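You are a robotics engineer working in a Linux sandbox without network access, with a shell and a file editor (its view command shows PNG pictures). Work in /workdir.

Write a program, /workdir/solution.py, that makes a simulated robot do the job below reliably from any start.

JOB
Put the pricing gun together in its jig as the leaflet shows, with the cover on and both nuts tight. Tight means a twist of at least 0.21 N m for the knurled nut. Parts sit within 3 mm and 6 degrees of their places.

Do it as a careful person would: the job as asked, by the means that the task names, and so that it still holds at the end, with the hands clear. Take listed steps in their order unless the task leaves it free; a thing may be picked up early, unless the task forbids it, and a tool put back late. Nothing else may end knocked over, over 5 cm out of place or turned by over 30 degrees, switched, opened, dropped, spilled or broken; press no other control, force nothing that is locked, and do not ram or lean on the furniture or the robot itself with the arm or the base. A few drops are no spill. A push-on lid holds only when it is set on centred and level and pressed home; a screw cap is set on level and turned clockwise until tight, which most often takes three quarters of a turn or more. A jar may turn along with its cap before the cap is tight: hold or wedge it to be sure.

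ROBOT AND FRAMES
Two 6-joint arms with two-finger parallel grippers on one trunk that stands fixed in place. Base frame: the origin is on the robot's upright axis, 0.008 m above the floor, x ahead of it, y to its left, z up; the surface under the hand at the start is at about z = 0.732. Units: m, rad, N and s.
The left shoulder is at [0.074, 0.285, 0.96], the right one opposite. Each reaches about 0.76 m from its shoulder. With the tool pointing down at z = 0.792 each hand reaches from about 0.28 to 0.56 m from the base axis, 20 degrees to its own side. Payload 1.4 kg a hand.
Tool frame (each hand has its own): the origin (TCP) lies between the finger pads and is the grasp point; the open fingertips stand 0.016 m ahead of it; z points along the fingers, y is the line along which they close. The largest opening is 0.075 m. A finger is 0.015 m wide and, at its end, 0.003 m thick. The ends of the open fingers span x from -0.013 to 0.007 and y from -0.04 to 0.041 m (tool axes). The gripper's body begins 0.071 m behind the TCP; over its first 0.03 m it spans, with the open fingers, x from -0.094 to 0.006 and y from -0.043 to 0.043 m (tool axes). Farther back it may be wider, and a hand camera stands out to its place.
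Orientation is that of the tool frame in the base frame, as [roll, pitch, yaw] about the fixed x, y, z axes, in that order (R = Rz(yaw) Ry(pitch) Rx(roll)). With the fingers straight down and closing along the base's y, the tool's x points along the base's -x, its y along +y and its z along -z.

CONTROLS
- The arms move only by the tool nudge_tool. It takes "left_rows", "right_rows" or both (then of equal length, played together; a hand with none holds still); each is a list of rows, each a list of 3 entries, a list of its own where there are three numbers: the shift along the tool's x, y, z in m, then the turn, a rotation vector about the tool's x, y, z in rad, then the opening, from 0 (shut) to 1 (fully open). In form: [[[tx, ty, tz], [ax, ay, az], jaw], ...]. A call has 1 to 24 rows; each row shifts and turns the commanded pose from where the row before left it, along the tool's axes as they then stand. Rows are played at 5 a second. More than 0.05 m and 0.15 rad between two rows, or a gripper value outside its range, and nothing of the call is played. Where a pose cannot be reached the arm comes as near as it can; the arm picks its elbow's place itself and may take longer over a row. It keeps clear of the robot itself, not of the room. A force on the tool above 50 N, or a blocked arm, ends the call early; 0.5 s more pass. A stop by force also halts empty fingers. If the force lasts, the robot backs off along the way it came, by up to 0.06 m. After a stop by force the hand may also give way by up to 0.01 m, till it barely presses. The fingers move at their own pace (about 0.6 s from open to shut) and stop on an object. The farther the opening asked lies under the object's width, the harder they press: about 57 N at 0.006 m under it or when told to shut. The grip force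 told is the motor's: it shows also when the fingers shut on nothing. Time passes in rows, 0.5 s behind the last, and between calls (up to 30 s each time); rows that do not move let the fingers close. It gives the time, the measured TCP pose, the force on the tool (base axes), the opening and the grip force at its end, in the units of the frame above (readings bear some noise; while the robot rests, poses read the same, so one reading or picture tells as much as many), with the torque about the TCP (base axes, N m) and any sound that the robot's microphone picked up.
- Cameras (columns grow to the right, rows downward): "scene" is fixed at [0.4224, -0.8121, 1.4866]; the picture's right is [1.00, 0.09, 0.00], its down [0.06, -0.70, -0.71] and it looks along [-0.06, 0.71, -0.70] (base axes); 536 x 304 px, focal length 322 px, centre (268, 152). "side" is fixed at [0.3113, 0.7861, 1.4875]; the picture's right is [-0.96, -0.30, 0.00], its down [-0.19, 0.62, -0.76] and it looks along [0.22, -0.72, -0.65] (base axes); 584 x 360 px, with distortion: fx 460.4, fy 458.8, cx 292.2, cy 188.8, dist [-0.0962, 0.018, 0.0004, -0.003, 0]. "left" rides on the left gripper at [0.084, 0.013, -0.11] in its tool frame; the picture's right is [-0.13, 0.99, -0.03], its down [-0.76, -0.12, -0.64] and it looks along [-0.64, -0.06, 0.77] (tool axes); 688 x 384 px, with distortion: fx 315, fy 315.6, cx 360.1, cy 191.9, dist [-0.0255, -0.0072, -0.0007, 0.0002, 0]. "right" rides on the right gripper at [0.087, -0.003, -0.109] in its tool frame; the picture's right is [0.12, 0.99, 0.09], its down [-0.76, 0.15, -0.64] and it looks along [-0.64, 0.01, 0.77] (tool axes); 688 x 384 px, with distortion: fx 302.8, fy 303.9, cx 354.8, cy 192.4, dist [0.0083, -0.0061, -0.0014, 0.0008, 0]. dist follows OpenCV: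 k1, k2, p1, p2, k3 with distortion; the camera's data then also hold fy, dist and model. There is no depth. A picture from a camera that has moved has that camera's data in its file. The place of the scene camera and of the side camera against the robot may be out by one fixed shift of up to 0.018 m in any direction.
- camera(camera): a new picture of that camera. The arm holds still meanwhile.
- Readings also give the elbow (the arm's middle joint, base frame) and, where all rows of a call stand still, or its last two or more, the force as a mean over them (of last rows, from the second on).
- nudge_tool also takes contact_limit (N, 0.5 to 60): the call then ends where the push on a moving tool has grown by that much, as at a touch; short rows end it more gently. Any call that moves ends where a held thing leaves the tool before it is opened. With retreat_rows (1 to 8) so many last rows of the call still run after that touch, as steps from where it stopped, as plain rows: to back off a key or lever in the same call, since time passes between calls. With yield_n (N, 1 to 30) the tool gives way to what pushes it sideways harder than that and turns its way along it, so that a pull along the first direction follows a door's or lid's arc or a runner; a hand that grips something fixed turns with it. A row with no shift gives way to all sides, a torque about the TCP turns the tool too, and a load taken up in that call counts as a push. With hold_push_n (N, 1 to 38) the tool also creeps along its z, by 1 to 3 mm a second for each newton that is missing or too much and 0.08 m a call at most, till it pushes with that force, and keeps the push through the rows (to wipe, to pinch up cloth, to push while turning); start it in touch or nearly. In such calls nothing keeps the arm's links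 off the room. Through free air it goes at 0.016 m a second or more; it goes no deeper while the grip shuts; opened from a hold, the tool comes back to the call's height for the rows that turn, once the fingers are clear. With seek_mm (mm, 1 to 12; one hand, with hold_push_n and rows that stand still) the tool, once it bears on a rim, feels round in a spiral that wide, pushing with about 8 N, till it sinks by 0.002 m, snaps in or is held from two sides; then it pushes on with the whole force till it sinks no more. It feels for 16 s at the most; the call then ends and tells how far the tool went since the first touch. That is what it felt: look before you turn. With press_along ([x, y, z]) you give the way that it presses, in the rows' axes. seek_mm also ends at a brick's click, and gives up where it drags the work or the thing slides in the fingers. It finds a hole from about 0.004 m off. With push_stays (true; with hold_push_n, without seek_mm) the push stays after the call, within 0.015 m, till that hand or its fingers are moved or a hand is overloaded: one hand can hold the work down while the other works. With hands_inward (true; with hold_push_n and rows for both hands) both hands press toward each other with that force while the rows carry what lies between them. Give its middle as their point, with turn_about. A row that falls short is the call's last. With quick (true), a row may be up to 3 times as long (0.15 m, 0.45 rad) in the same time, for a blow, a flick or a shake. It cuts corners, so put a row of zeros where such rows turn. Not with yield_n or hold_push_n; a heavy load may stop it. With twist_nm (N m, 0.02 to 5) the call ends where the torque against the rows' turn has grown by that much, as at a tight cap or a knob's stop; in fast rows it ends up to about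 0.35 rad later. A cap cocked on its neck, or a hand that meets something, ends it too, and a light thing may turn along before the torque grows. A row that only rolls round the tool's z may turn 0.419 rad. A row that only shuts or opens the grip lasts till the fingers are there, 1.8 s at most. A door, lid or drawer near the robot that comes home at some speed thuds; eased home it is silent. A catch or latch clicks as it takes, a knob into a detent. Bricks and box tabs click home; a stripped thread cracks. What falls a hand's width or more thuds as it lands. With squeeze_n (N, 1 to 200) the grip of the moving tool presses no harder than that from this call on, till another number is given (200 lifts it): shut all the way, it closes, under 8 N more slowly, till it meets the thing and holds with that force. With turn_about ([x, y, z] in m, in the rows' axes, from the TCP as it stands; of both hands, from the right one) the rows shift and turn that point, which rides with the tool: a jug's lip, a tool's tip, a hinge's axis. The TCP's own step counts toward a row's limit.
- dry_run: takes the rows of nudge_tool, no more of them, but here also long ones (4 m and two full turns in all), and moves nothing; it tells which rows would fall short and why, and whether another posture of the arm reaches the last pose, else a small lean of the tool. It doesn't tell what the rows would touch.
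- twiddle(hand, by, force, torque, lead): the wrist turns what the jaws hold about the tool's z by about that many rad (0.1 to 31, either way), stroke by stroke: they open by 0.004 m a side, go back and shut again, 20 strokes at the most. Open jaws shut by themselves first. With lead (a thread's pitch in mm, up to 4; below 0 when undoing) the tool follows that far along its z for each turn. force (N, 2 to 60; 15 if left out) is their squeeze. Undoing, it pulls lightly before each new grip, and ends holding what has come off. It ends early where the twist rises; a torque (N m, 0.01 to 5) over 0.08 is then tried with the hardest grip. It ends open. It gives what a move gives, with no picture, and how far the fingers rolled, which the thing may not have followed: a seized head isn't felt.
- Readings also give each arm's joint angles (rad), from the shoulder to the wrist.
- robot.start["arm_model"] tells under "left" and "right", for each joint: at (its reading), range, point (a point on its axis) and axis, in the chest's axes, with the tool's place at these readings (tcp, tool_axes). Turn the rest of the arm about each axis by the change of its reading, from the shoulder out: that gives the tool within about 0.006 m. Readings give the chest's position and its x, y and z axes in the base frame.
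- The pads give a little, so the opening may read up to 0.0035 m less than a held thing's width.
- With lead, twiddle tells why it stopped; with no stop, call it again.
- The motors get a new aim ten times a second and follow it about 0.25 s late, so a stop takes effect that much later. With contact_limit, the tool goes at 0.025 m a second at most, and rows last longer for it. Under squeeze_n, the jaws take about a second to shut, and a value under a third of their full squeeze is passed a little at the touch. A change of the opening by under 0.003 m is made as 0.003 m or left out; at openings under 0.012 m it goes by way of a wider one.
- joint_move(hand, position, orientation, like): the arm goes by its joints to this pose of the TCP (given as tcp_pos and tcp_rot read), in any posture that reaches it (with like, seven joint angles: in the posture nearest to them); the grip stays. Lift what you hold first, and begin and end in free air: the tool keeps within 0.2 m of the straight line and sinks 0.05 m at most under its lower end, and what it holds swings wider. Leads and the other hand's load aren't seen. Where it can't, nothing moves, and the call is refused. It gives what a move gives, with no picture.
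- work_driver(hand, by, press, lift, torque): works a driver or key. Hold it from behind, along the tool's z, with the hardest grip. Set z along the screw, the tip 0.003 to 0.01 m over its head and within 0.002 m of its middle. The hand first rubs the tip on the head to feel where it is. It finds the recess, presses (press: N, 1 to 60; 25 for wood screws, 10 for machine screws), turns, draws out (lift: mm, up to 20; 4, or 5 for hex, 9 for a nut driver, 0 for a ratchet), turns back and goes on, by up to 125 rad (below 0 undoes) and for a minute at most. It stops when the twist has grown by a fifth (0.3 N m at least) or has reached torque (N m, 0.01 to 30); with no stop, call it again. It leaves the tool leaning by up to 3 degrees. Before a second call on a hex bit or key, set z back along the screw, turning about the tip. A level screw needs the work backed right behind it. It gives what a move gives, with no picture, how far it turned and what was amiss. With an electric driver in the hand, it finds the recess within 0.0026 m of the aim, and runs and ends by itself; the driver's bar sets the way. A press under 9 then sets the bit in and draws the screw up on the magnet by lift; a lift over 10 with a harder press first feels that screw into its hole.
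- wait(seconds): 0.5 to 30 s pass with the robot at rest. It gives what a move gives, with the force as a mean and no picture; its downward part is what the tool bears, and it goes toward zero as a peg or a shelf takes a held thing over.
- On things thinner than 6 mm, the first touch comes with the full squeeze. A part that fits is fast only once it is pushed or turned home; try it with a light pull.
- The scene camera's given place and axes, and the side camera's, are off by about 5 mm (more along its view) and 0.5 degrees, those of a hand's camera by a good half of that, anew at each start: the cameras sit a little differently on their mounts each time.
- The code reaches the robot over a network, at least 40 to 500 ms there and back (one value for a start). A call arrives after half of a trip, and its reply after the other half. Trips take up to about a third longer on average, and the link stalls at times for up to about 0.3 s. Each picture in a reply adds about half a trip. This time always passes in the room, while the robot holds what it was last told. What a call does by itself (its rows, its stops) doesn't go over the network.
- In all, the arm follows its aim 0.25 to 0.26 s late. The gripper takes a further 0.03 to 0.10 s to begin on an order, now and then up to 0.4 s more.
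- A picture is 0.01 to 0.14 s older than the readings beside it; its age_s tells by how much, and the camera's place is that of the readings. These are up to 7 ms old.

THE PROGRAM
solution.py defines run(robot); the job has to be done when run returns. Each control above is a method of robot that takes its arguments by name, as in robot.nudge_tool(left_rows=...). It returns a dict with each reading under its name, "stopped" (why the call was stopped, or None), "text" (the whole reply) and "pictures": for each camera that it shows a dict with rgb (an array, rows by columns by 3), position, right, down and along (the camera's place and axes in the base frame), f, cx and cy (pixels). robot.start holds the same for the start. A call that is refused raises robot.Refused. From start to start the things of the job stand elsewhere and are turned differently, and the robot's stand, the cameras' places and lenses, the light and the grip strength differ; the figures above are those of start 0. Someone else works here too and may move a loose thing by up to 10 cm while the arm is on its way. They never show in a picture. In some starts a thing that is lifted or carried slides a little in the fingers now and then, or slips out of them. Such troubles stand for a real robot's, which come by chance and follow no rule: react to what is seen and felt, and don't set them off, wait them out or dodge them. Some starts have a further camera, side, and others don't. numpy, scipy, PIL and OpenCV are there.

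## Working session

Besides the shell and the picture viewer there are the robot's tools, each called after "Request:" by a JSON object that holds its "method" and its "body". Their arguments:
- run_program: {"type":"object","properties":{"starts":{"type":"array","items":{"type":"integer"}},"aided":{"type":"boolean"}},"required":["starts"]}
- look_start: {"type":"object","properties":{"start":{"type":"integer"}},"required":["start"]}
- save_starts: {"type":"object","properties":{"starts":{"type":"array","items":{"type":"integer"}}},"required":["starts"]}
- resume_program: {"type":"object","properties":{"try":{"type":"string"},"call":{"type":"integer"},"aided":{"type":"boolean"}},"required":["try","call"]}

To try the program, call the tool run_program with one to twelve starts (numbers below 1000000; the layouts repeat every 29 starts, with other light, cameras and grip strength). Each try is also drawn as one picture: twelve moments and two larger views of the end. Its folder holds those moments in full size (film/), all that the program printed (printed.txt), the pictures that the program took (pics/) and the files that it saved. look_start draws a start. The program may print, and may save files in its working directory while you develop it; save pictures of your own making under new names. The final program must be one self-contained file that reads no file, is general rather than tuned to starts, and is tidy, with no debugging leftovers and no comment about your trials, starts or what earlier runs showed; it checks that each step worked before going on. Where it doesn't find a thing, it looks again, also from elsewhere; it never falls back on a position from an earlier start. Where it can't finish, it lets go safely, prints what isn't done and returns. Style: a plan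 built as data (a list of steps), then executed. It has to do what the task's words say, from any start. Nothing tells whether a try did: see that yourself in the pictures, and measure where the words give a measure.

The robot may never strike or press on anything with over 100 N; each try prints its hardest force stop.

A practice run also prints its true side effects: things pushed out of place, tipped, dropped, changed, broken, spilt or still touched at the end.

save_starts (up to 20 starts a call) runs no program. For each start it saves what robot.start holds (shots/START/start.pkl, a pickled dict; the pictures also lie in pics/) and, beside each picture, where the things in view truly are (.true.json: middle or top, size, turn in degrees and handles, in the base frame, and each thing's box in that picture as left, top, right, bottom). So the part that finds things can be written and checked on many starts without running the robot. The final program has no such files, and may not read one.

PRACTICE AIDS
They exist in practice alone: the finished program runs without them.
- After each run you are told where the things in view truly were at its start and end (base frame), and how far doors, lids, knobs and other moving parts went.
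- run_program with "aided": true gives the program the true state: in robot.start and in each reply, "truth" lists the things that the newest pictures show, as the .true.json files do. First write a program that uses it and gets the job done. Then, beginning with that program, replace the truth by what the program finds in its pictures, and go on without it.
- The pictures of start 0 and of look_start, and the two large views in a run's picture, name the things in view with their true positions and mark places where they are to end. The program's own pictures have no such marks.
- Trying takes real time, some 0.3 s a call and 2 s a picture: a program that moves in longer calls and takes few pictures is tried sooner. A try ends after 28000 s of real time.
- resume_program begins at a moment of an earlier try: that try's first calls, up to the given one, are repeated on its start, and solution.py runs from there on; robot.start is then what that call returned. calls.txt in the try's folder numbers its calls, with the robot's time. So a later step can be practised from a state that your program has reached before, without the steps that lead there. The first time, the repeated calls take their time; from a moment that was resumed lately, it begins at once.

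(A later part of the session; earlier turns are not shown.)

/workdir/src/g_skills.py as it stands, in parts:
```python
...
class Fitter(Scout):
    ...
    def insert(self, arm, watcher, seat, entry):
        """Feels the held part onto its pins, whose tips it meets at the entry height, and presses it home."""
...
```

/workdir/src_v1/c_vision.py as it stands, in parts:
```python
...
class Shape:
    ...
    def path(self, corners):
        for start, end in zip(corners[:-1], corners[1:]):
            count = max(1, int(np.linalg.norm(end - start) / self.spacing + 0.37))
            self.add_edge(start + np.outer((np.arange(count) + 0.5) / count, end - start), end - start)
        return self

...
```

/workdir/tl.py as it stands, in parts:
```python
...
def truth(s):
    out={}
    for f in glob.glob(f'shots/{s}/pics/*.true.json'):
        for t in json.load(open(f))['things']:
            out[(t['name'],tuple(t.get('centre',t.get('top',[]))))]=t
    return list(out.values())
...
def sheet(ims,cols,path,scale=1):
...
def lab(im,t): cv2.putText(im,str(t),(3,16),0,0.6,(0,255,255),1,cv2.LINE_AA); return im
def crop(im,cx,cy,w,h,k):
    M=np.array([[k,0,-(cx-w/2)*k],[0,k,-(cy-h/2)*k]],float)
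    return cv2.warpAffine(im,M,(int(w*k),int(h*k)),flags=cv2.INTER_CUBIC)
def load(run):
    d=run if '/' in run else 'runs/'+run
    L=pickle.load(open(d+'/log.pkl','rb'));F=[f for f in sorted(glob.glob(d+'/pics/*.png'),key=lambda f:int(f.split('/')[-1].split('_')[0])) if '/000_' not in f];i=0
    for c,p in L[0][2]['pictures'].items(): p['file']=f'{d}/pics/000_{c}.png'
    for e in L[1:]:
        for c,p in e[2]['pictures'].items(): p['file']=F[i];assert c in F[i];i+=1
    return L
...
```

```bash
cd /workdir && export OMP_NUM_THREADS=1 && awk '$1>=247 && $1<=266' runs/018_start61/dbg.txt | cut -c1-150; echo; awk '$1>=128 && $1<=140' runs/018_start62/dbg.txt | cut -c1-150;  awk '$1>=176 && $1<=206' runs/018_start62/dbg.txt | cut -c1-150; python - <<'E'
from tl import *
L=load('018_start62')
for k in (185,187,195,205):
    print(k,[t for t in L[k][2].get('truth',[]) if 'trigger' in t['name']])
E
```

```text
248   over nut 0.73 77.0 [ 0.01 -0.52 -1.53  0.41 -0.21 -0.  ] True
248 STEP screw on the nut at the handle 401.2
248 plan nut right 4.95 0.15 False
251  sight nut 0.84 [ 6.75  1.59 -6.86 -0.    0.06 -0.  ] True
253  sight nut 0.63 [-13.91   0.23   7.54   8.07   1.56   0.2 ] False
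255  at grip [ 1.51 -0.07  0.69] [ 0.6  0.  -0.6]
256  shut 22.4 23.97
257   hold 0.62 0.53 [ 1.44 -0.14 -0.15  0.04  1.11 -0.02]
257   slid? 0.66 0.61 1.9 [ 2.05 -0.03 -1.59  0.49  3.44  0.4 ]
259   hold 0.42 0.52 [-0.35  0.44  0.07  0.06  0.46  0.03]
259   slid? 0.62 0.41 2.18 [-5.82  0.57  6.86  0.27 -0.29  0.01]
259   SLID
259  hover [ -5.93  -6.38 -16.69] [-0.19 -0.47  0.02] True
261   hold 0.63 0.56 [-0.06  0.13  0.5   0.01 -0.45 -0.02]
261   slid? 0.68 0.62 0.87 [-2.79 -0.23  1.84  0.65  3.79  0.  ]
261  hover [-0.21 -1.53  1.79] [-0.12  0.33  0.01] True
263   hold 0.58 0.57 [ 0.07  0.23  0.35  0.04 -0.53 -0.04]
263   slid? 0.61 0.58 0.37 [-0.79  0.33  2.85  0.39 -3.1  -0.11]
263  TRY nut miss [-0.33  0.04 -2.72] lag [ 1.37  1.81 15.7 ] [-1.5 -0.9  5. ]
265   hold 0.58 0.55 [ 0.23  0.17  0.29  0.02 -0.66 -0.03]
265   slid? 0.63 0.58 0.48 [ 0.31  0.36  1.44  0.47 -3.06 -0.13]
265  PUSH nut miss [-0.36 -0.05 -2.78] lag [ 0.76  1.01 13.72] [9.5 2.7 4.3]

128   over label roll 0.95 266.0 [ 0.55 -0.27  1.43  0.24  0.27 -0.  ] True
128 STEP fit the guide roller 171.7
128 plan guide roller right 20.07 0.61 True
130  sight guide roller 0.57 [-5.01 -2.25 -2.37 -0.11 -0.01  0.  ] False
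132  sight guide roller 0.39 [-4.28 -0.42  0.21  0.19  0.23  0.  ] False
133  at grip [ 0.01 -0.45 -0.28] [-5.2 -0.3  1.5]
134  shut 13.6 14.93
135   hold 0.56 0.43 [-0.57  0.24  0.12 -0.02  0.2   0.01]
135   slid? 0.69 0.56 2.4 [-4.37  0.43  5.43  0.62 -2.93 -0.23]
135   SLID
137   hold 0.69 0.43 [-0.77 -0.28 -0.17 -0.01  0.72  0.07]
137   slid? 0.76 0.69 0.62 [-3.27 -0.16  2.68 -0.13  2.8   0.07]
137  hover [ -1.28  -0.06 -45.73] [-0.7   1.52  0.25] True
139   hold 0.6 0.4 [-0.64 -0.32  0.18  0.01  0.23  0.08]
139   slid? 0.68 0.6 0.54 [-2.26 -0.2   1.97  0.08  1.6   0.04]
139  hover [-0.32  2.05 -0.21] [ 0.1   0.67 -0.02] True
176 plan trigger left 5.0 3.59 False
179  sight trigger 0.54 [ 0.94 -3.37  0.7   0.15 -0.23 -0.9 ] True
181  sight trigger 0.58 [-0.49 -0.    0.01  0.07  0.13  0.08] True
185  at grip [ 0.78 -1.39  0.98] [ 4.9 -3.5 -2.1]
186  shut 16.5 16.58
187   hold 0.36 0.4 [-0.15  1.43 -0.3   0.05 -0.38  0.54]
187   slid? 0.77 0.34 17.65 [ -8.47  -1.44 -11.91  -1.02   6.48   0.58]
187   SLID
189   hold 0.95 0.34 [ 0.14  0.01 -0.32 -0.22 -0.63 -0.08]
189  hover [  1.79   8.34 -46.99] [ 0.81 -5.93 -1.31] True
191   hold 0.95 0.31 [ 0.81 -0.05 -1.14 -0.07 -0.57 -0.27]
191  hover [ 0.77 -2.05  3.23] [ 0.01 -0.38  0.75] True
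193   hold 0.96 0.32 [ 0.73  0.   -1.01 -0.07 -0.48 -0.32]
193  hover [-0.36 -0.61  2.18] [ 0.15 -0.04  0.29] True
195   hold 0.96 0.31 [ 0.7   0.02 -0.9  -0.09 -0.49 -0.44]
195  TRY trigger miss [-0.75  0.65  1.66] lag [ 2.19 -0.08 11.06] [-0.3  0.2  3.6]
197   hold 0.96 0.34 [ 0.52  0.1  -0.79 -0.17 -0.79 -0.48]
197  PUSH trigger miss [-5.24  3.4   0.89] lag [ 5.78 -3.62 17.84] [ 2.4 -1.4  6.8]
199   hold 0.95 0.32 [ 0.78  0.09 -1.04 -0.1  -0.68 -0.57]
199  hover [-2.24  0.97  4.86] [0.18 0.25 0.17] True
201   hold 0.96 0.33 [ 0.81  0.14 -0.93 -0.08 -0.38 -0.68]
201  hover [ 0.84 -0.82  1.1 ] [-0.11 -0.42  0.02] True
203   hold 0.92 0.34 [ 0.83  0.18 -1.03 -0.11 -0.45 -0.71]
203  TRY trigger miss [0.09 2.07 3.45] lag [ 2.26 -1.98  8.52] [-3.9  0.9  2. ]
205   hold 0.95 0.33 [ 0.9   0.24 -1.12 -0.11 -0.5  -0.73]
205  PUSH trigger miss [0.27 2.24 9.08] lag [ 0.22 -3.36 15.08] [ 7.7 -5.   5.2]
185 [{'name': 'trigger lever', 'centre': [0.382, 0.003, 0.766], 'size': [0.147, 0.028, 0.021], 'yaw': -143.0, 'tilt': 12, 'foot_top_z': [0.745, 0.786]}]
187 [{'name': 'trigger lever', 'centre': [0.382, 0.001, 0.766], 'size': [0.147, 0.028, 0.021], 'yaw': -144.0, 'tilt': 8, 'foot_top_z': [0.745, 0.787]}]
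195 [{'name': 'trigger lever', 'centre': [0.479, 0.032, 0.777], 'size': [0.147, 0.028, 0.021], 'yaw': -83.0, 'tilt': 2, 'foot_top_z': [0.765, 0.789]}]
205 [{'name': 'trigger lever', 'centre': [0.478, 0.031, 0.77], 'size': [0.147, 0.028, 0.021], 'yaw': -83.0, 'tilt': 1, 'foot_top_z': [0.758, 0.781]}]
```

```bash
cd /workdir && export OMP_NUM_THREADS=1 && python - <<'E'
from tl import *
ims=[]
for run,ks in (('018_start61',(251,253,257,259,263,293)),('018_start62',(130,132,135,179,181,205))):
    L=load(run)
    for i in ks:
        for p in L[i][2]['pictures'].values(): ims.append(lab(crop((255*(cv2.imread(p['file'])/255)**0.7).astype(np.uint8),350,190,300,260,1.5),i))
sheet(ims,4,'v/a.png')
L=load('018_start61')
for k in (251,253,257,259,263,293): print(k,[t for t in L[k][2].get('truth',[]) if 'nut' in t['name']])
L=load('018_start62')
for k in (130,132,135,137): print(k,[t for t in L[k][2].get('truth',[]) if 'guide' in t['name']])
E
```

```text
251 [{'name': 'knurled nut', 'centre': [0.477, -0.389, 0.738], 'size': [0.024, 0.024, 0.014], 'yaw': 34.0, 'tilt': 0, 'foot_top_z': [0.731, 0.745]}, {'name': 'knurled nut', 'centre': [0.461, 0.017, 0.777], 'size': [0.024, 0.024, 0.014], 'yaw': 10.0, 'tilt': 0, 'foot_top_z': [0.77, 0.784]}]
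253 [{'name': 'knurled nut', 'centre': [0.477, -0.389, 0.738], 'size': [0.024, 0.024, 0.014], 'yaw': 34.0, 'tilt': 0, 'foot_top_z': [0.731, 0.745]}, {'name': 'knurled nut', 'centre': [0.461, 0.017, 0.777], 'size': [0.024, 0.024, 0.014], 'yaw': 10.0, 'tilt': 0, 'foot_top_z': [0.77, 0.784]}]
257 [{'name': 'knurled nut', 'centre': [0.477, -0.388, 0.738], 'size': [0.024, 0.024, 0.014], 'yaw': 34.0, 'tilt': 0, 'foot_top_z': [0.731, 0.745]}, {'name': 'knurled nut', 'centre': [0.461, 0.017, 0.777], 'size': [0.024, 0.024, 0.014], 'yaw': 10.0, 'tilt': 0, 'foot_top_z': [0.77, 0.784]}]
259 [{'name': 'knurled nut', 'centre': [0.493, -0.13, 0.805], 'size': [0.024, 0.024, 0.014], 'yaw': 67.0, 'tilt': 9, 'foot_top_z': [0.796, 0.814]}, {'name': 'knurled nut', 'centre': [0.461, 0.017, 0.777], 'size': [0.024, 0.024, 0.014], 'yaw': 10.0, 'tilt': 0, 'foot_top_z': [0.77, 0.784]}]
263 [{'name': 'knurled nut', 'centre': [0.487, -0.136, 0.787], 'size': [0.024, 0.024, 0.014], 'yaw': 67.0, 'tilt': 8, 'foot_top_z': [0.777, 0.796]}, {'name': 'knurled nut', 'centre': [0.461, 0.017, 0.777], 'size': [0.024, 0.024, 0.014], 'yaw': 10.0, 'tilt': 0, 'foot_top_z': [0.77, 0.784]}]
293 [{'name': 'knurled nut', 'centre': [0.485, -0.134, 0.782], 'size': [0.024, 0.024, 0.014], 'yaw': 68.0, 'tilt': 7, 'foot_top_z': [0.773, 0.79]}, {'name': 'knurled nut', 'centre': [0.461, 0.017, 0.777], 'size': [0.024, 0.024, 0.014], 'yaw': 10.0, 'tilt': 0, 'foot_top_z': [0.77, 0.784]}]
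130 [{'name': 'guide roller', 'centre': [0.614, -0.326, 0.748], 'size': [0.015, 0.015, 0.021], 'yaw': 74.0, 'tilt': 0, 'foot_top_z': [0.737, 0.758]}]
132 [{'name': 'guide roller', 'centre': [0.614, -0.326, 0.748], 'size': [0.015, 0.015, 0.021], 'yaw': 74.0, 'tilt': 0, 'foot_top_z': [0.737, 0.758]}]
135 [{'name': 'guide roller', 'centre': [0.615, -0.327, 0.748], 'size': [0.015, 0.015, 0.021], 'yaw': 75.0, 'tilt': 1, 'foot_top_z': [0.737, 0.758]}]
137 [{'name': 'guide roller', 'centre': [0.385, 0.027, 0.805], 'size': [0.015, 0.015, 0.021], 'yaw': 129.0, 'tilt': 2, 'foot_top_z': [0.795, 0.816]}]
```

View /workdir/v/a.png

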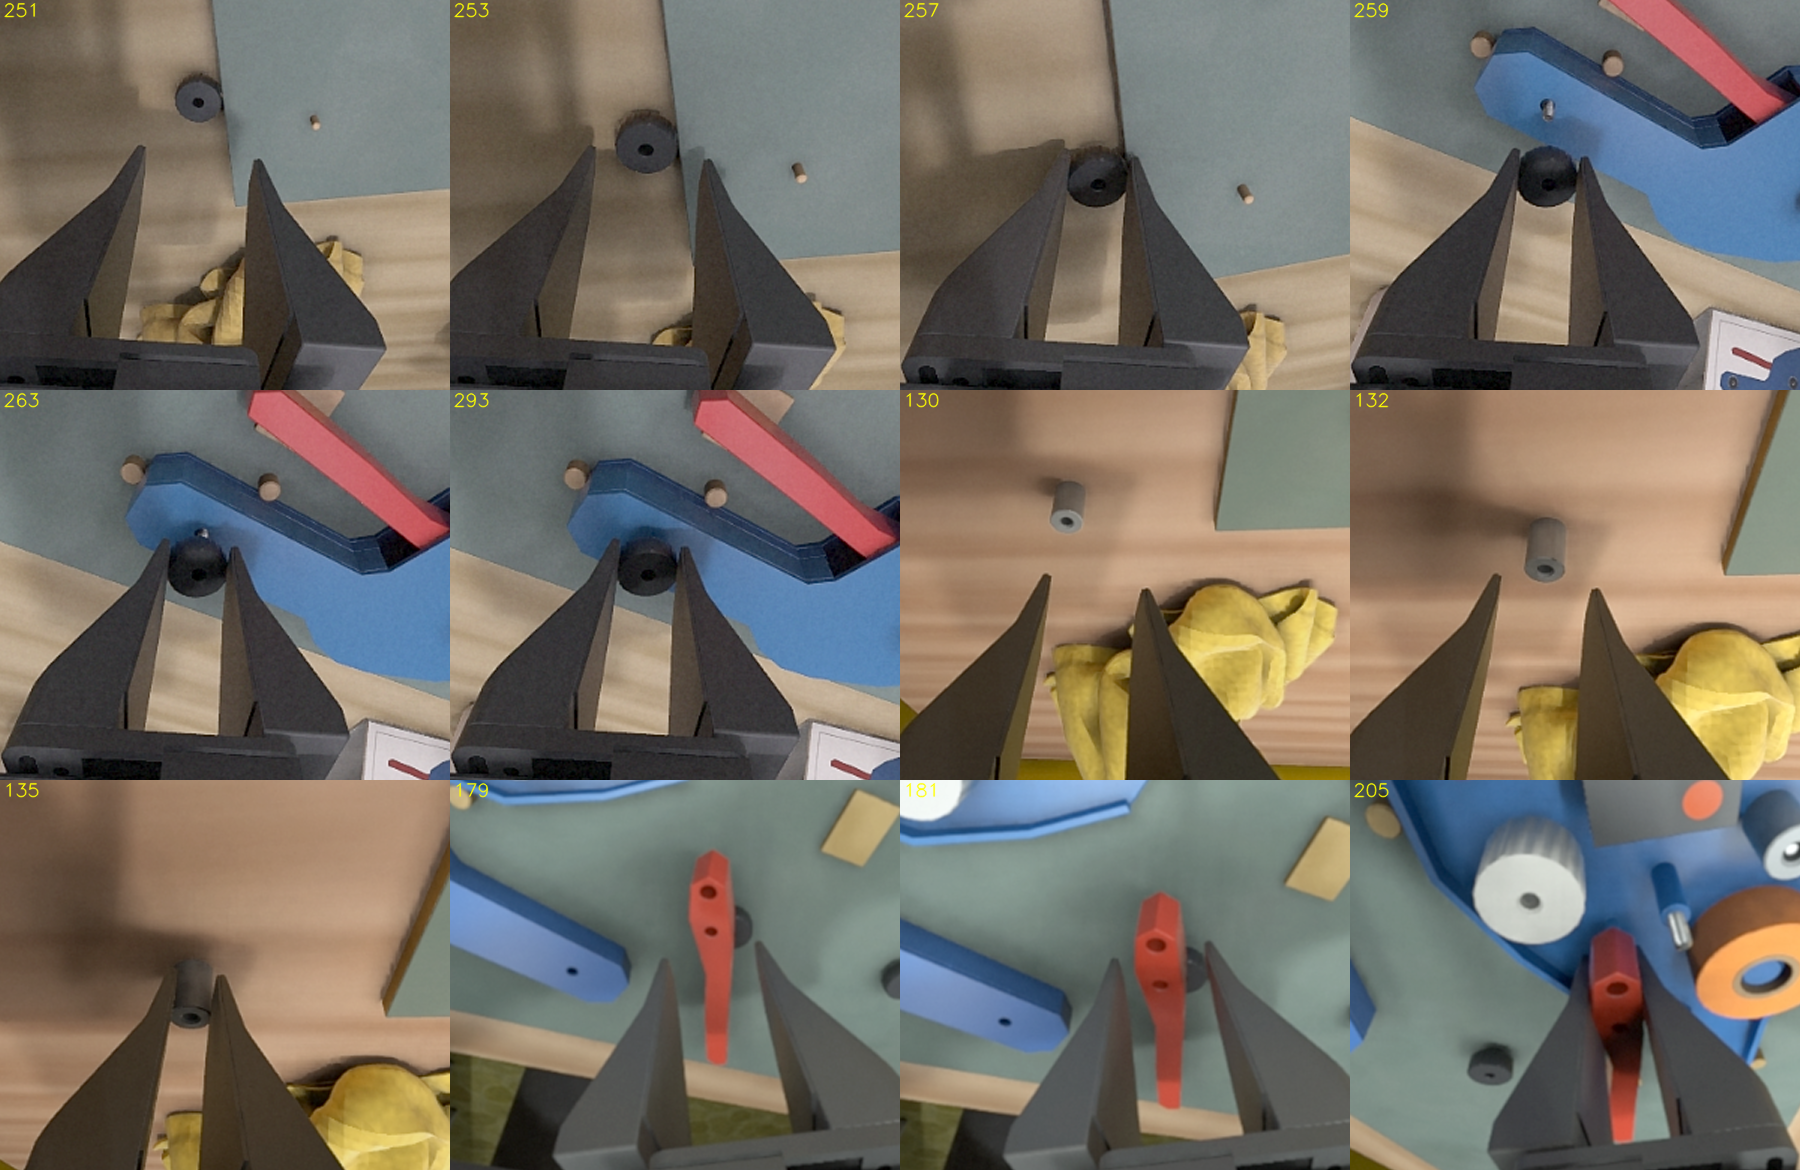

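```bash
cd /workdir && export OMP_NUM_THREADS=1 && cat > exp/moves.py <<'E'
import sys; sys.path.insert(0,'.')
from tl import *
L=load(sys.argv[1]);name=sys.argv[2] if len(sys.argv)>2 else '';seen={}
for k,e in enumerate(L):
    for t in e[2].get('truth') or []:
        if name not in t['name'] or 'centre' not in t: continue
        c=np.array(t['centre']);old=seen.setdefault(t['name'],[])
        if not any(np.linalg.norm(c-o)<0.004 for o in old[-(3 if 'nut' in t['name'] else 1):]): print(k,t['name'],t['centre'],t['yaw'],t.get('tilt'))
        seen[t['name']]=[o for o in old if np.linalg.norm(c-o)>=0.004]+[c]
E
python exp/moves.py 018_start62 nut | head -20; awk '$1<=60' runs/018_start62/dbg.txt | grep -vE "hold|slid" | cut -c1-150
```

```text
0 knurled nut [0.422, -0.104, 0.752] 83.0 0
0 knurled nut [0.656, -0.068, 0.744] -57.0 0
34 knurled nut [0.409, -0.002, 0.81] -32.0 1
36 knurled nut [0.411, 0.004, 0.756] -32.0 1
38 knurled nut [0.412, 0.008, 0.752] -32.0 1
0 STEP find the jig and the parts 0.0
26 find cover [0.93, 0.0] (array([345.52, 165.82, 741.78]), -99, 0)
26 find trigger [0.95, 0.0] (array([534.87, 327.37, 741.33]), 161, 0)
26 find label roll [0.75, 0.75, 0.12] (array([ 357.17, -255.  ,  743.37]), 0, 0)
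26 find print head [0.38, 0.36, 0.25] (array([514.86, 240.27, 741.83]), -49, 0)
26 find feed wheel [0.86, 0.25, 0.11] (array([ 630.45, -151.75,  733.05]), 0, 0)
26 find ink roller [0.99, 0.0] (array([ 490.58, -351.3 ,  733.36]), 0, 0)
26 find guide roller [0.92, 0.0] (array([ 605.9 , -343.79,  733.3 ]), 0, 0)
26 find nut [0.81, 0.81, 0.8] (array([ 419.78, -114.27,  742.49]), 0, 0)
26 find nut [0.8, 0.24, 0.19] (array([655.2 , -87.09, 733.42]), 0, 0)
26 STEP lay the nuts ready 32.8
26 plan nut left 19.91 3.18 False
26 plan nut right 39.91 2.45 True
28  sight nut 0.74 [-0.8   0.2  -0.65  0.06  0.05  0.  ] True
30  sight nut 0.74 [ 0.62  0.45 -0.03 -0.12  0.02 -0.  ] False
31  at grip [0.25 0.92 0.86] [-11.2  -4.9   2.5]
32  shut 22.0 23.08
35  hover [  1.76   6.86 -53.41] [-0.25 -1.76  0.21] True
37  hover [1.22 2.98 0.34] [ 0.04 -0.38 -0.04] True
39 plan nut right 15.0 2.16 False
39 STEP fit the print head 62.9
52 find cover [0.9, 0.0] (array([344.83, 164.89, 741.94]), -99, 0)
52 find trigger [0.96, 0.0] (array([534.78, 325.98, 740.85]), 161, 0)
52 find label roll [0.8, 0.12, 0.02] (array([ 356.01, -255.97,  743.12]), 0, 0)
52 find print head [0.36, 0.33, 0.2] (array([ 337.45, -279.68,  741.86]), 7, 0)
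52 find feed wheel [0.81, 0.45, 0.27] (array([ 629.75, -152.51,  732.79]), 0, 0)
52 find ink roller [0.98, 0.0] (array([ 489.9 , -351.87,  733.13]), 0, 0)
52 find guide roller [0.93, 0.0] (array([ 605.07, -344.35,  732.99]), 0, 0)
52 find nut [0.85, 0.25, 0.15] (array([ 418.71, -115.63,  742.18]), 0, 0)
52 find nut [0.25, 0.17, 0.15] (array([169.18, 587.03, 733.66]), 0, 0)
55 find print head [0.68, 0.65, 0.11] (array([516.35, 244.24, 740.8 ]), -82, 0)
55 plan print head left 4.88 1.77 False
57  sight print head 0.86 [-0.12 -0.19  0.33 -0.06  0.28  0.87] True
59  sight print head 0.91 [ 0.18 -0.21 -0.08 -0.28 -0.13 -0.16] True
60  at grip [-0.98  0.75 -0.38] [-3.6 -0.1  1.7]
```

```bash
cd /workdir && export OMP_NUM_THREADS=1 && awk '$1>=97 && $1<=120' runs/018_start61/dbg.txt | cut -c1-150; awk '$1>=315 && $1<=332' runs/018_start61/dbg.txt | grep -vE "hold|slid"| cut -c1-150;  awk '$1>=258 && $1<=356' runs/018_start62/dbg.txt | grep -E "trigger"| cut -c1-150; python - <<'E'
from tl import *
ims=[]
for run,ks in (('018_start61',(99,102,105,107)),('018_start62',(268,297,300,303))):
    L=load(run)
    for i in ks:
        for p in L[i][2]['pictures'].values(): ims.append(lab(crop((255*(cv2.imread(p['file'])/255)**0.7).astype(np.uint8),350,160,300,260,1.5),i))
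sheet(ims,4,'v/a.png')
E
```

```text
97   over label roll 0.98 273.0 [ 0.21 -0.3   1.93  0.26  0.03 -0.01] True
97 STEP fit the guide roller 145.1
97 plan guide roller right 5.3 3.56 True
99  sight guide roller 0.95 [-9.94  4.85 -6.24  8.75 13.12  0.02] False
99 TROUBLE the guide roller lies otherwise than it seemed
99 plan guide roller right -10.2 4.09 True
102  sight guide roller 0.63 [ 3.96  5.58  2.93 13.07  0.87  0.07] True
102 TROUBLE the guide roller lies otherwise than it seemed
102 plan guide roller right -13.82 2.78 True
105  sight guide roller 0.93 [  3.72  -5.78   0.88 -15.18 -14.37   1.17] True
105 TROUBLE the guide roller lies otherwise than it seemed
105 plan guide roller right 0.56 4.21 True
107  sight guide roller 0.88 [-6.87  1.54 -0.74  2.1  13.5   0.03] False
107 TROUBLE the guide roller lies otherwise than it seemed
107 plan guide roller right -0.24 4.39 True
110  sight guide roller 0.6 [ 4.21 -0.43  0.2   0.25 -0.13 -0.  ] True
112  sight guide roller 0.51 [ 1.    0.62  0.29  1.89 -1.    0.14] True
113  at grip [-0.88  0.58 -0.5 ] [0.5 1.2 1.5]
114  shut 14.3 15.44
115   hold 0.89 0.38 [ 0.05 -0.03  0.    0.02 -0.06  0.  ]
117   hold 0.96 0.4 [ 0.06  0.04 -0.04 -0.01 -0.08  0.  ]
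117  hover [  1.38   2.15 -55.87] [-0.58  0.47  0.01] True
119   hold 0.95 0.43 [-0.    0.02 -0.02  0.05  0.06 -0.  ]
119  hover [-0.02  0.78  0.27] [-0.24 -0.28 -0.  ] True
315 TROUBLE the nut does not go on
317  hover [-13.8    1.06 -56.06] [-0.04 -0.78  0.  ] False
319  hover [-1.32  0.18 -1.88] [0.03 0.89 0.  ] False
321 plan nut right 11.83 0.25 True
323  sight nut 0.91 [ 10.11 -10.89  -5.77  -8.12  -1.5   -0.01] True
323 TROUBLE the nut lies otherwise than it seemed
323 plan nut right 15.0 2.12 False
325  sight nut 0.87 [-4.15 -0.96 -0.49  0.02 -0.2   0.  ] False
327  sight nut 0.68 [-0.72 -1.06 -0.72  0.    0.06 -0.  ] False
329  at grip [1.68 0.49 0.65] [0.5 0.2 0.3]
330  shut 22.7 23.96
258 TROUBLE the trigger does not go on
264 plan trigger right 24.9 4.42 False
268  sight trigger 0.24 [   4.51   -7.94   -0.36   -0.14   -0.28 -174.31] True
268 find trigger [0.45, 0.42, 0.36] (array([412.72,  44.57, 743.91]), -140, 5)
268 TROUBLE the trigger is not where it was
281 find trigger [0.39, 0.29, 0.27] (array([389.41,  23.71, 743.41]), -141, 7)
284 find trigger [0.37, 0.34, 0.27] (array([404.81,  40.84, 743.77]), -143, 5)
286 find trigger [0.47, 0.45, 0.33] (array([364.65,  15.8 , 747.86]), 38, 8)
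288 find trigger [0.29, 0.23, 0.18] (array([676.8 , 309.37, 732.09]), 71, 0)
290 find trigger [0.34, 0.24, 0.22] (array([688.55, 332.82, 732.4 ]), -106, 0)
292 find trigger [0.38, 0.33, 0.31] (array([376.13,  21.58, 741.03]), -142, 1)
294 find trigger [0.58, 0.38, 0.3] (array([363.38,  14.73, 746.33]), 39, 7)
294 plan trigger right -5.88 3.06 True
297  sight trigger 0.55 [ 0.02  0.64 -0.46  7.09  8.56  0.21] True
297 TROUBLE the trigger lies otherwise than it seemed
297 plan trigger left -4.33 7.8 False
300  sight trigger 0.49 [ 10.24  -4.36  -4.3   -7.13   1.57 179.43] True
300 TROUBLE the trigger lies otherwise than it seemed
300 plan trigger right 25.19 4.41 False
303  sight trigger 0.3 [ 2.51  0.86 -0.46  0.34 -0.21  0.84] True
303 find trigger [0.46, 0.35, 0.28] (array([388.13,  27.9 , 746.1 ]), -141, 8)
303 TROUBLE the trigger is not where it was
330 find trigger [0.47, 0.35, 0.32] (array([401.41,  38.07, 742.41]), -141, 12)
343 find trigger [0.4, 0.4, 0.27] (array([408.  ,  39.12, 741.97]), -143, 6)
346 find trigger [0.35, 0.34, 0.34] (array([376.06,  22.31, 740.79]), -142, 1)
348 find trigger [0.53, 0.39, 0.35] (array([341.08,   2.39, 745.43]), 39, 7)
348 plan trigger left -6.01 6.79 True
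350  sight trigger 0.49 [ 4.4   0.84 -6.29  5.85  4.18  0.04] True
352  sight trigger 0.43 [ 0.36 -0.53  4.79  5.72  3.17  0.38] False
352 TROUBLE the trigger lies otherwise than it seemed
352 plan trigger left -13.1 2.31 True
354  sight trigger 0.4 [  12.02   -4.06    5.14   16.37   -4.18 -179.18] True
354 find trigger [0.32, 0.21, 0.04] (array([330.9 , -10.49, 742.05]), 39, 5)
354 TROUBLE the trigger is not where it was
```

View /workdir/v/a.png

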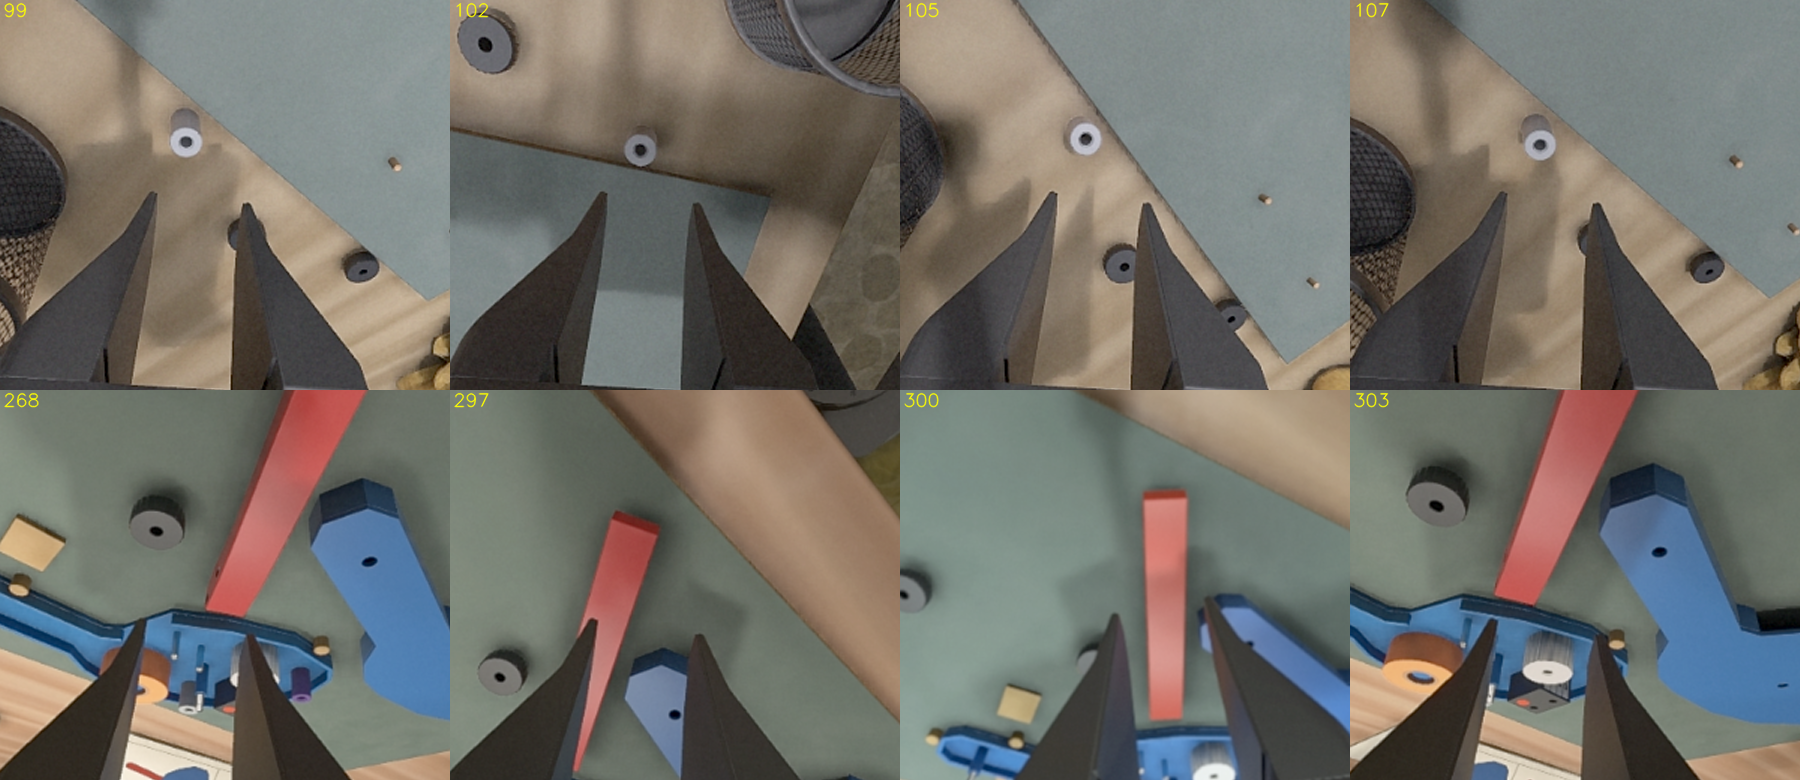

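```bash
cd /workdir && export OMP_NUM_THREADS=1 && ls shots | sort -n | tr '\n' ' '; python - <<'E'
from tl import *
import os
for s in sorted(map(int,os.listdir('shots'))):
    T=truth(s);sh=[t for t in T if t['name']=='pricing gun shell'][0];a=np.radians(sh['yaw']);R=np.array([[np.cos(a),np.sin(a)],[-np.sin(a),np.cos(a)]])
    for t in T:
        if t.get('tilt',0)>2 and 'leaf' not in t['name']: print(s,t['name'],t['tilt'],(R@(np.array(t['centre'][:2])-sh['centre'][:2])*1e3/sh['size'][0]*.2551).round(),np.round(np.array(t['foot_top_z'])-sh['foot_top_z'][0],3))
E
```

```text
0 1 2 3 4 5 6 7 8 9 10 11 12 13 14 15 16 17 18 19 20 21 22 23 24 25 26 27 28 29 30 31 0 print head 16 [-137.  112.] [-0.009  0.023]
6 price label roll 19 [ 344. -143.] [-0.011  0.028]Traceback (most recent call last):
  File "<stdin>", line 4, in <module>
IndexError: list index out of range
```

Request:
{"method": "save_starts", "body": {"starts": [100,101,102,103,104,105,106,107,108,109,110,111,112,113,114,115,116,117,118,119]}}

```text
shots/100: start.pkl, pics/000_scene.true.json, pics/000_right.true.json, pics/000_left.true.json, pics/000_side.true.json
shots/101: start.pkl, pics/000_scene.true.json, pics/000_right.true.json, pics/000_left.true.json, pics/000_side.true.json
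shots/102: start.pkl, pics/000_scene.true.json, pics/000_right.true.json, pics/000_left.true.json, pics/000_side.true.json
shots/103: start.pkl, pics/000_scene.true.json, pics/000_right.true.json, pics/000_left.true.json, pics/000_side.true.json
shots/104: start.pkl, pics/000_scene.true.json, pics/000_right.true.json, pics/000_left.true.json, pics/000_side.true.json
shots/105: start.pkl, pics/000_scene.true.json, pics/000_right.true.json, pics/000_left.true.json, pics/000_side.true.json
shots/106: start.pkl, pics/000_scene.true.json, pics/000_right.true.json, pics/000_left.true.json, pics/000_side.true.json
shots/107: start.pkl, pics/000_scene.true.json, pics/000_right.true.json, pics/000_left.true.json, pics/000_side.true.json
shots/108: start.pkl, pics/000_scene.true.json, pics/000_right.true.json, pics/000_left.true.json, pics/000_side.true.json
shots/109: start.pkl, pics/000_scene.true.json, pics/000_right.true.json, pics/000_left.true.json, pics/000_side.true.json
shots/110: start.pkl, pics/000_scene.true.json, pics/000_right.true.json, pics/000_left.true.json, pics/000_side.true.json
shots/111: start.pkl, pics/000_scene.true.json, pics/000_right.true.json, pics/000_left.true.json, pics/000_side.true.json
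shots/112: start.pkl, pics/000_scene.true.json, pics/000_right.true.json, pics/000_left.true.json, pics/000_side.true.json
shots/113: start.pkl, pics/000_scene.true.json, pics/000_right.true.json, pics/000_left.true.json, pics/000_side.true.json
shots/114: start.pkl, pics/000_scene.true.json, pics/000_right.true.json, pics/000_left.true.json, pics/000_side.true.json
shots/115: start.pkl, pics/000_scene.true.json, pics/000_right.true.json, pics/000_left.true.json, pics/000_side.true.json
shots/116: start.pkl, pics/000_scene.true.json, pics/000_right.true.json, pics/000_left.true.json, pics/000_side.true.json
shots/117: start.pkl, pics/000_scene.true.json, pics/000_right.true.json, pics/000_left.true.json, pics/000_side.true.json
shots/118: start.pkl, pics/000_scene.true.json, pics/000_right.true.json, pics/000_left.true.json, pics/000_side.true.json
shots/119: start.pkl, pics/000_scene.true.json, pics/000_right.true.json, pics/000_left.true.json, pics/000_side.true.json
```

```bash
cd /workdir && export OMP_NUM_THREADS=1 && python - <<'E'
from tl import *
import os
for s in sorted(map(int,os.listdir('shots'))):
    T=truth(s);sh=[t for t in T if t['name']=='pricing gun shell']
    if not sh: sh=[dict(yaw=-90,centre=[.45,0,0],size=[.255],foot_top_z=[.745])]
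    sh=sh[0];a=np.radians(sh['yaw']);R=np.array([[np.cos(a),np.sin(a)],[-np.sin(a),np.cos(a)]])
    for t in T:
        if t.get('tilt',0)>2 and 'leaf' not in t['name']: print(s,s%29,t['name'],t['tilt'],(R@(np.array(t['centre'][:2])-sh['centre'][:2])*1e3/sh['size'][0]*.2551).round(),np.round(np.array(t['foot_top_z'])-sh['foot_top_z'][0],3))
for s in (13,100): print([(t['name'][:6],t['centre']) for t in truth(s) if 'centre' in t][:8])
E
```

```text
0 0 print head 16 [-137.  112.] [-0.009  0.023]
6 6 price label roll 19 [ 344. -143.] [-0.011  0.028]
14 14 feed wheel 30 [179. 107.] [-0.012  0.028]
16 16 print head 15 [-158.  113.] [-0.008  0.023]
16 16 knurled nut 20 [344.  26.] [-0.011  0.012]
21 21 price label roll 13 [353.  38.] [-0.01   0.024]
23 23 price label roll 18 [298. 104.] [-0.011  0.028]
24 24 price label roll 17 [268. 107.] [-0.011  0.027]
26 26 feed wheel 26 [284. 105.] [-0.011  0.025]
27 27 print head 13 [-238.  116.] [-0.008  0.022]
29 0 print head 16 [-137.  112.] [-0.009  0.023]
101 14 feed wheel 30 [179. 107.] [-0.012  0.028]
103 16 print head 15 [-158.  112.] [-0.008  0.023]
103 16 knurled nut 21 [344.  26.] [-0.011  0.012]
108 21 price label roll 13 [353.  38.] [-0.01   0.024]
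110 23 price label roll 18 [298. 104.] [-0.011  0.028]
111 24 price label roll 17 [268. 107.] [-0.011  0.027]
113 26 feed wheel 31 [283. 103.] [-0.011  0.026]
114 27 print head 13 [-238.  117.] [-0.008  0.022]
116 0 print head 16 [-137.  112.] [-0.009  0.023]
[('price ', [0.405, -0.156, 0.761]), ('guide ', [0.523, -0.195, 0.761]), ('feed w', [0.602, -0.119, 0.753]), ('ink ro', [0.385, -0.241, 0.761]), ('print ', [0.474, 0.2, 0.761]), ('trigge', [0.474, 0.301, 0.761]), ('pricin', [0.279, 0.084, 0.76]), ('knurle', [0.593, -0.293, 0.749])]
[('price ', [0.405, -0.156, 0.761]), ('guide ', [0.523, -0.195, 0.761]), ('feed w', [0.602, -0.119, 0.753]), ('ink ro', [0.385, -0.241, 0.761]), ('print ', [0.474, 0.2, 0.761]), ('trigge', [0.474, 0.301, 0.761]), ('pricin', [0.279, 0.084, 0.76]), ('knurle', [0.593, -0.293, 0.749])]
```

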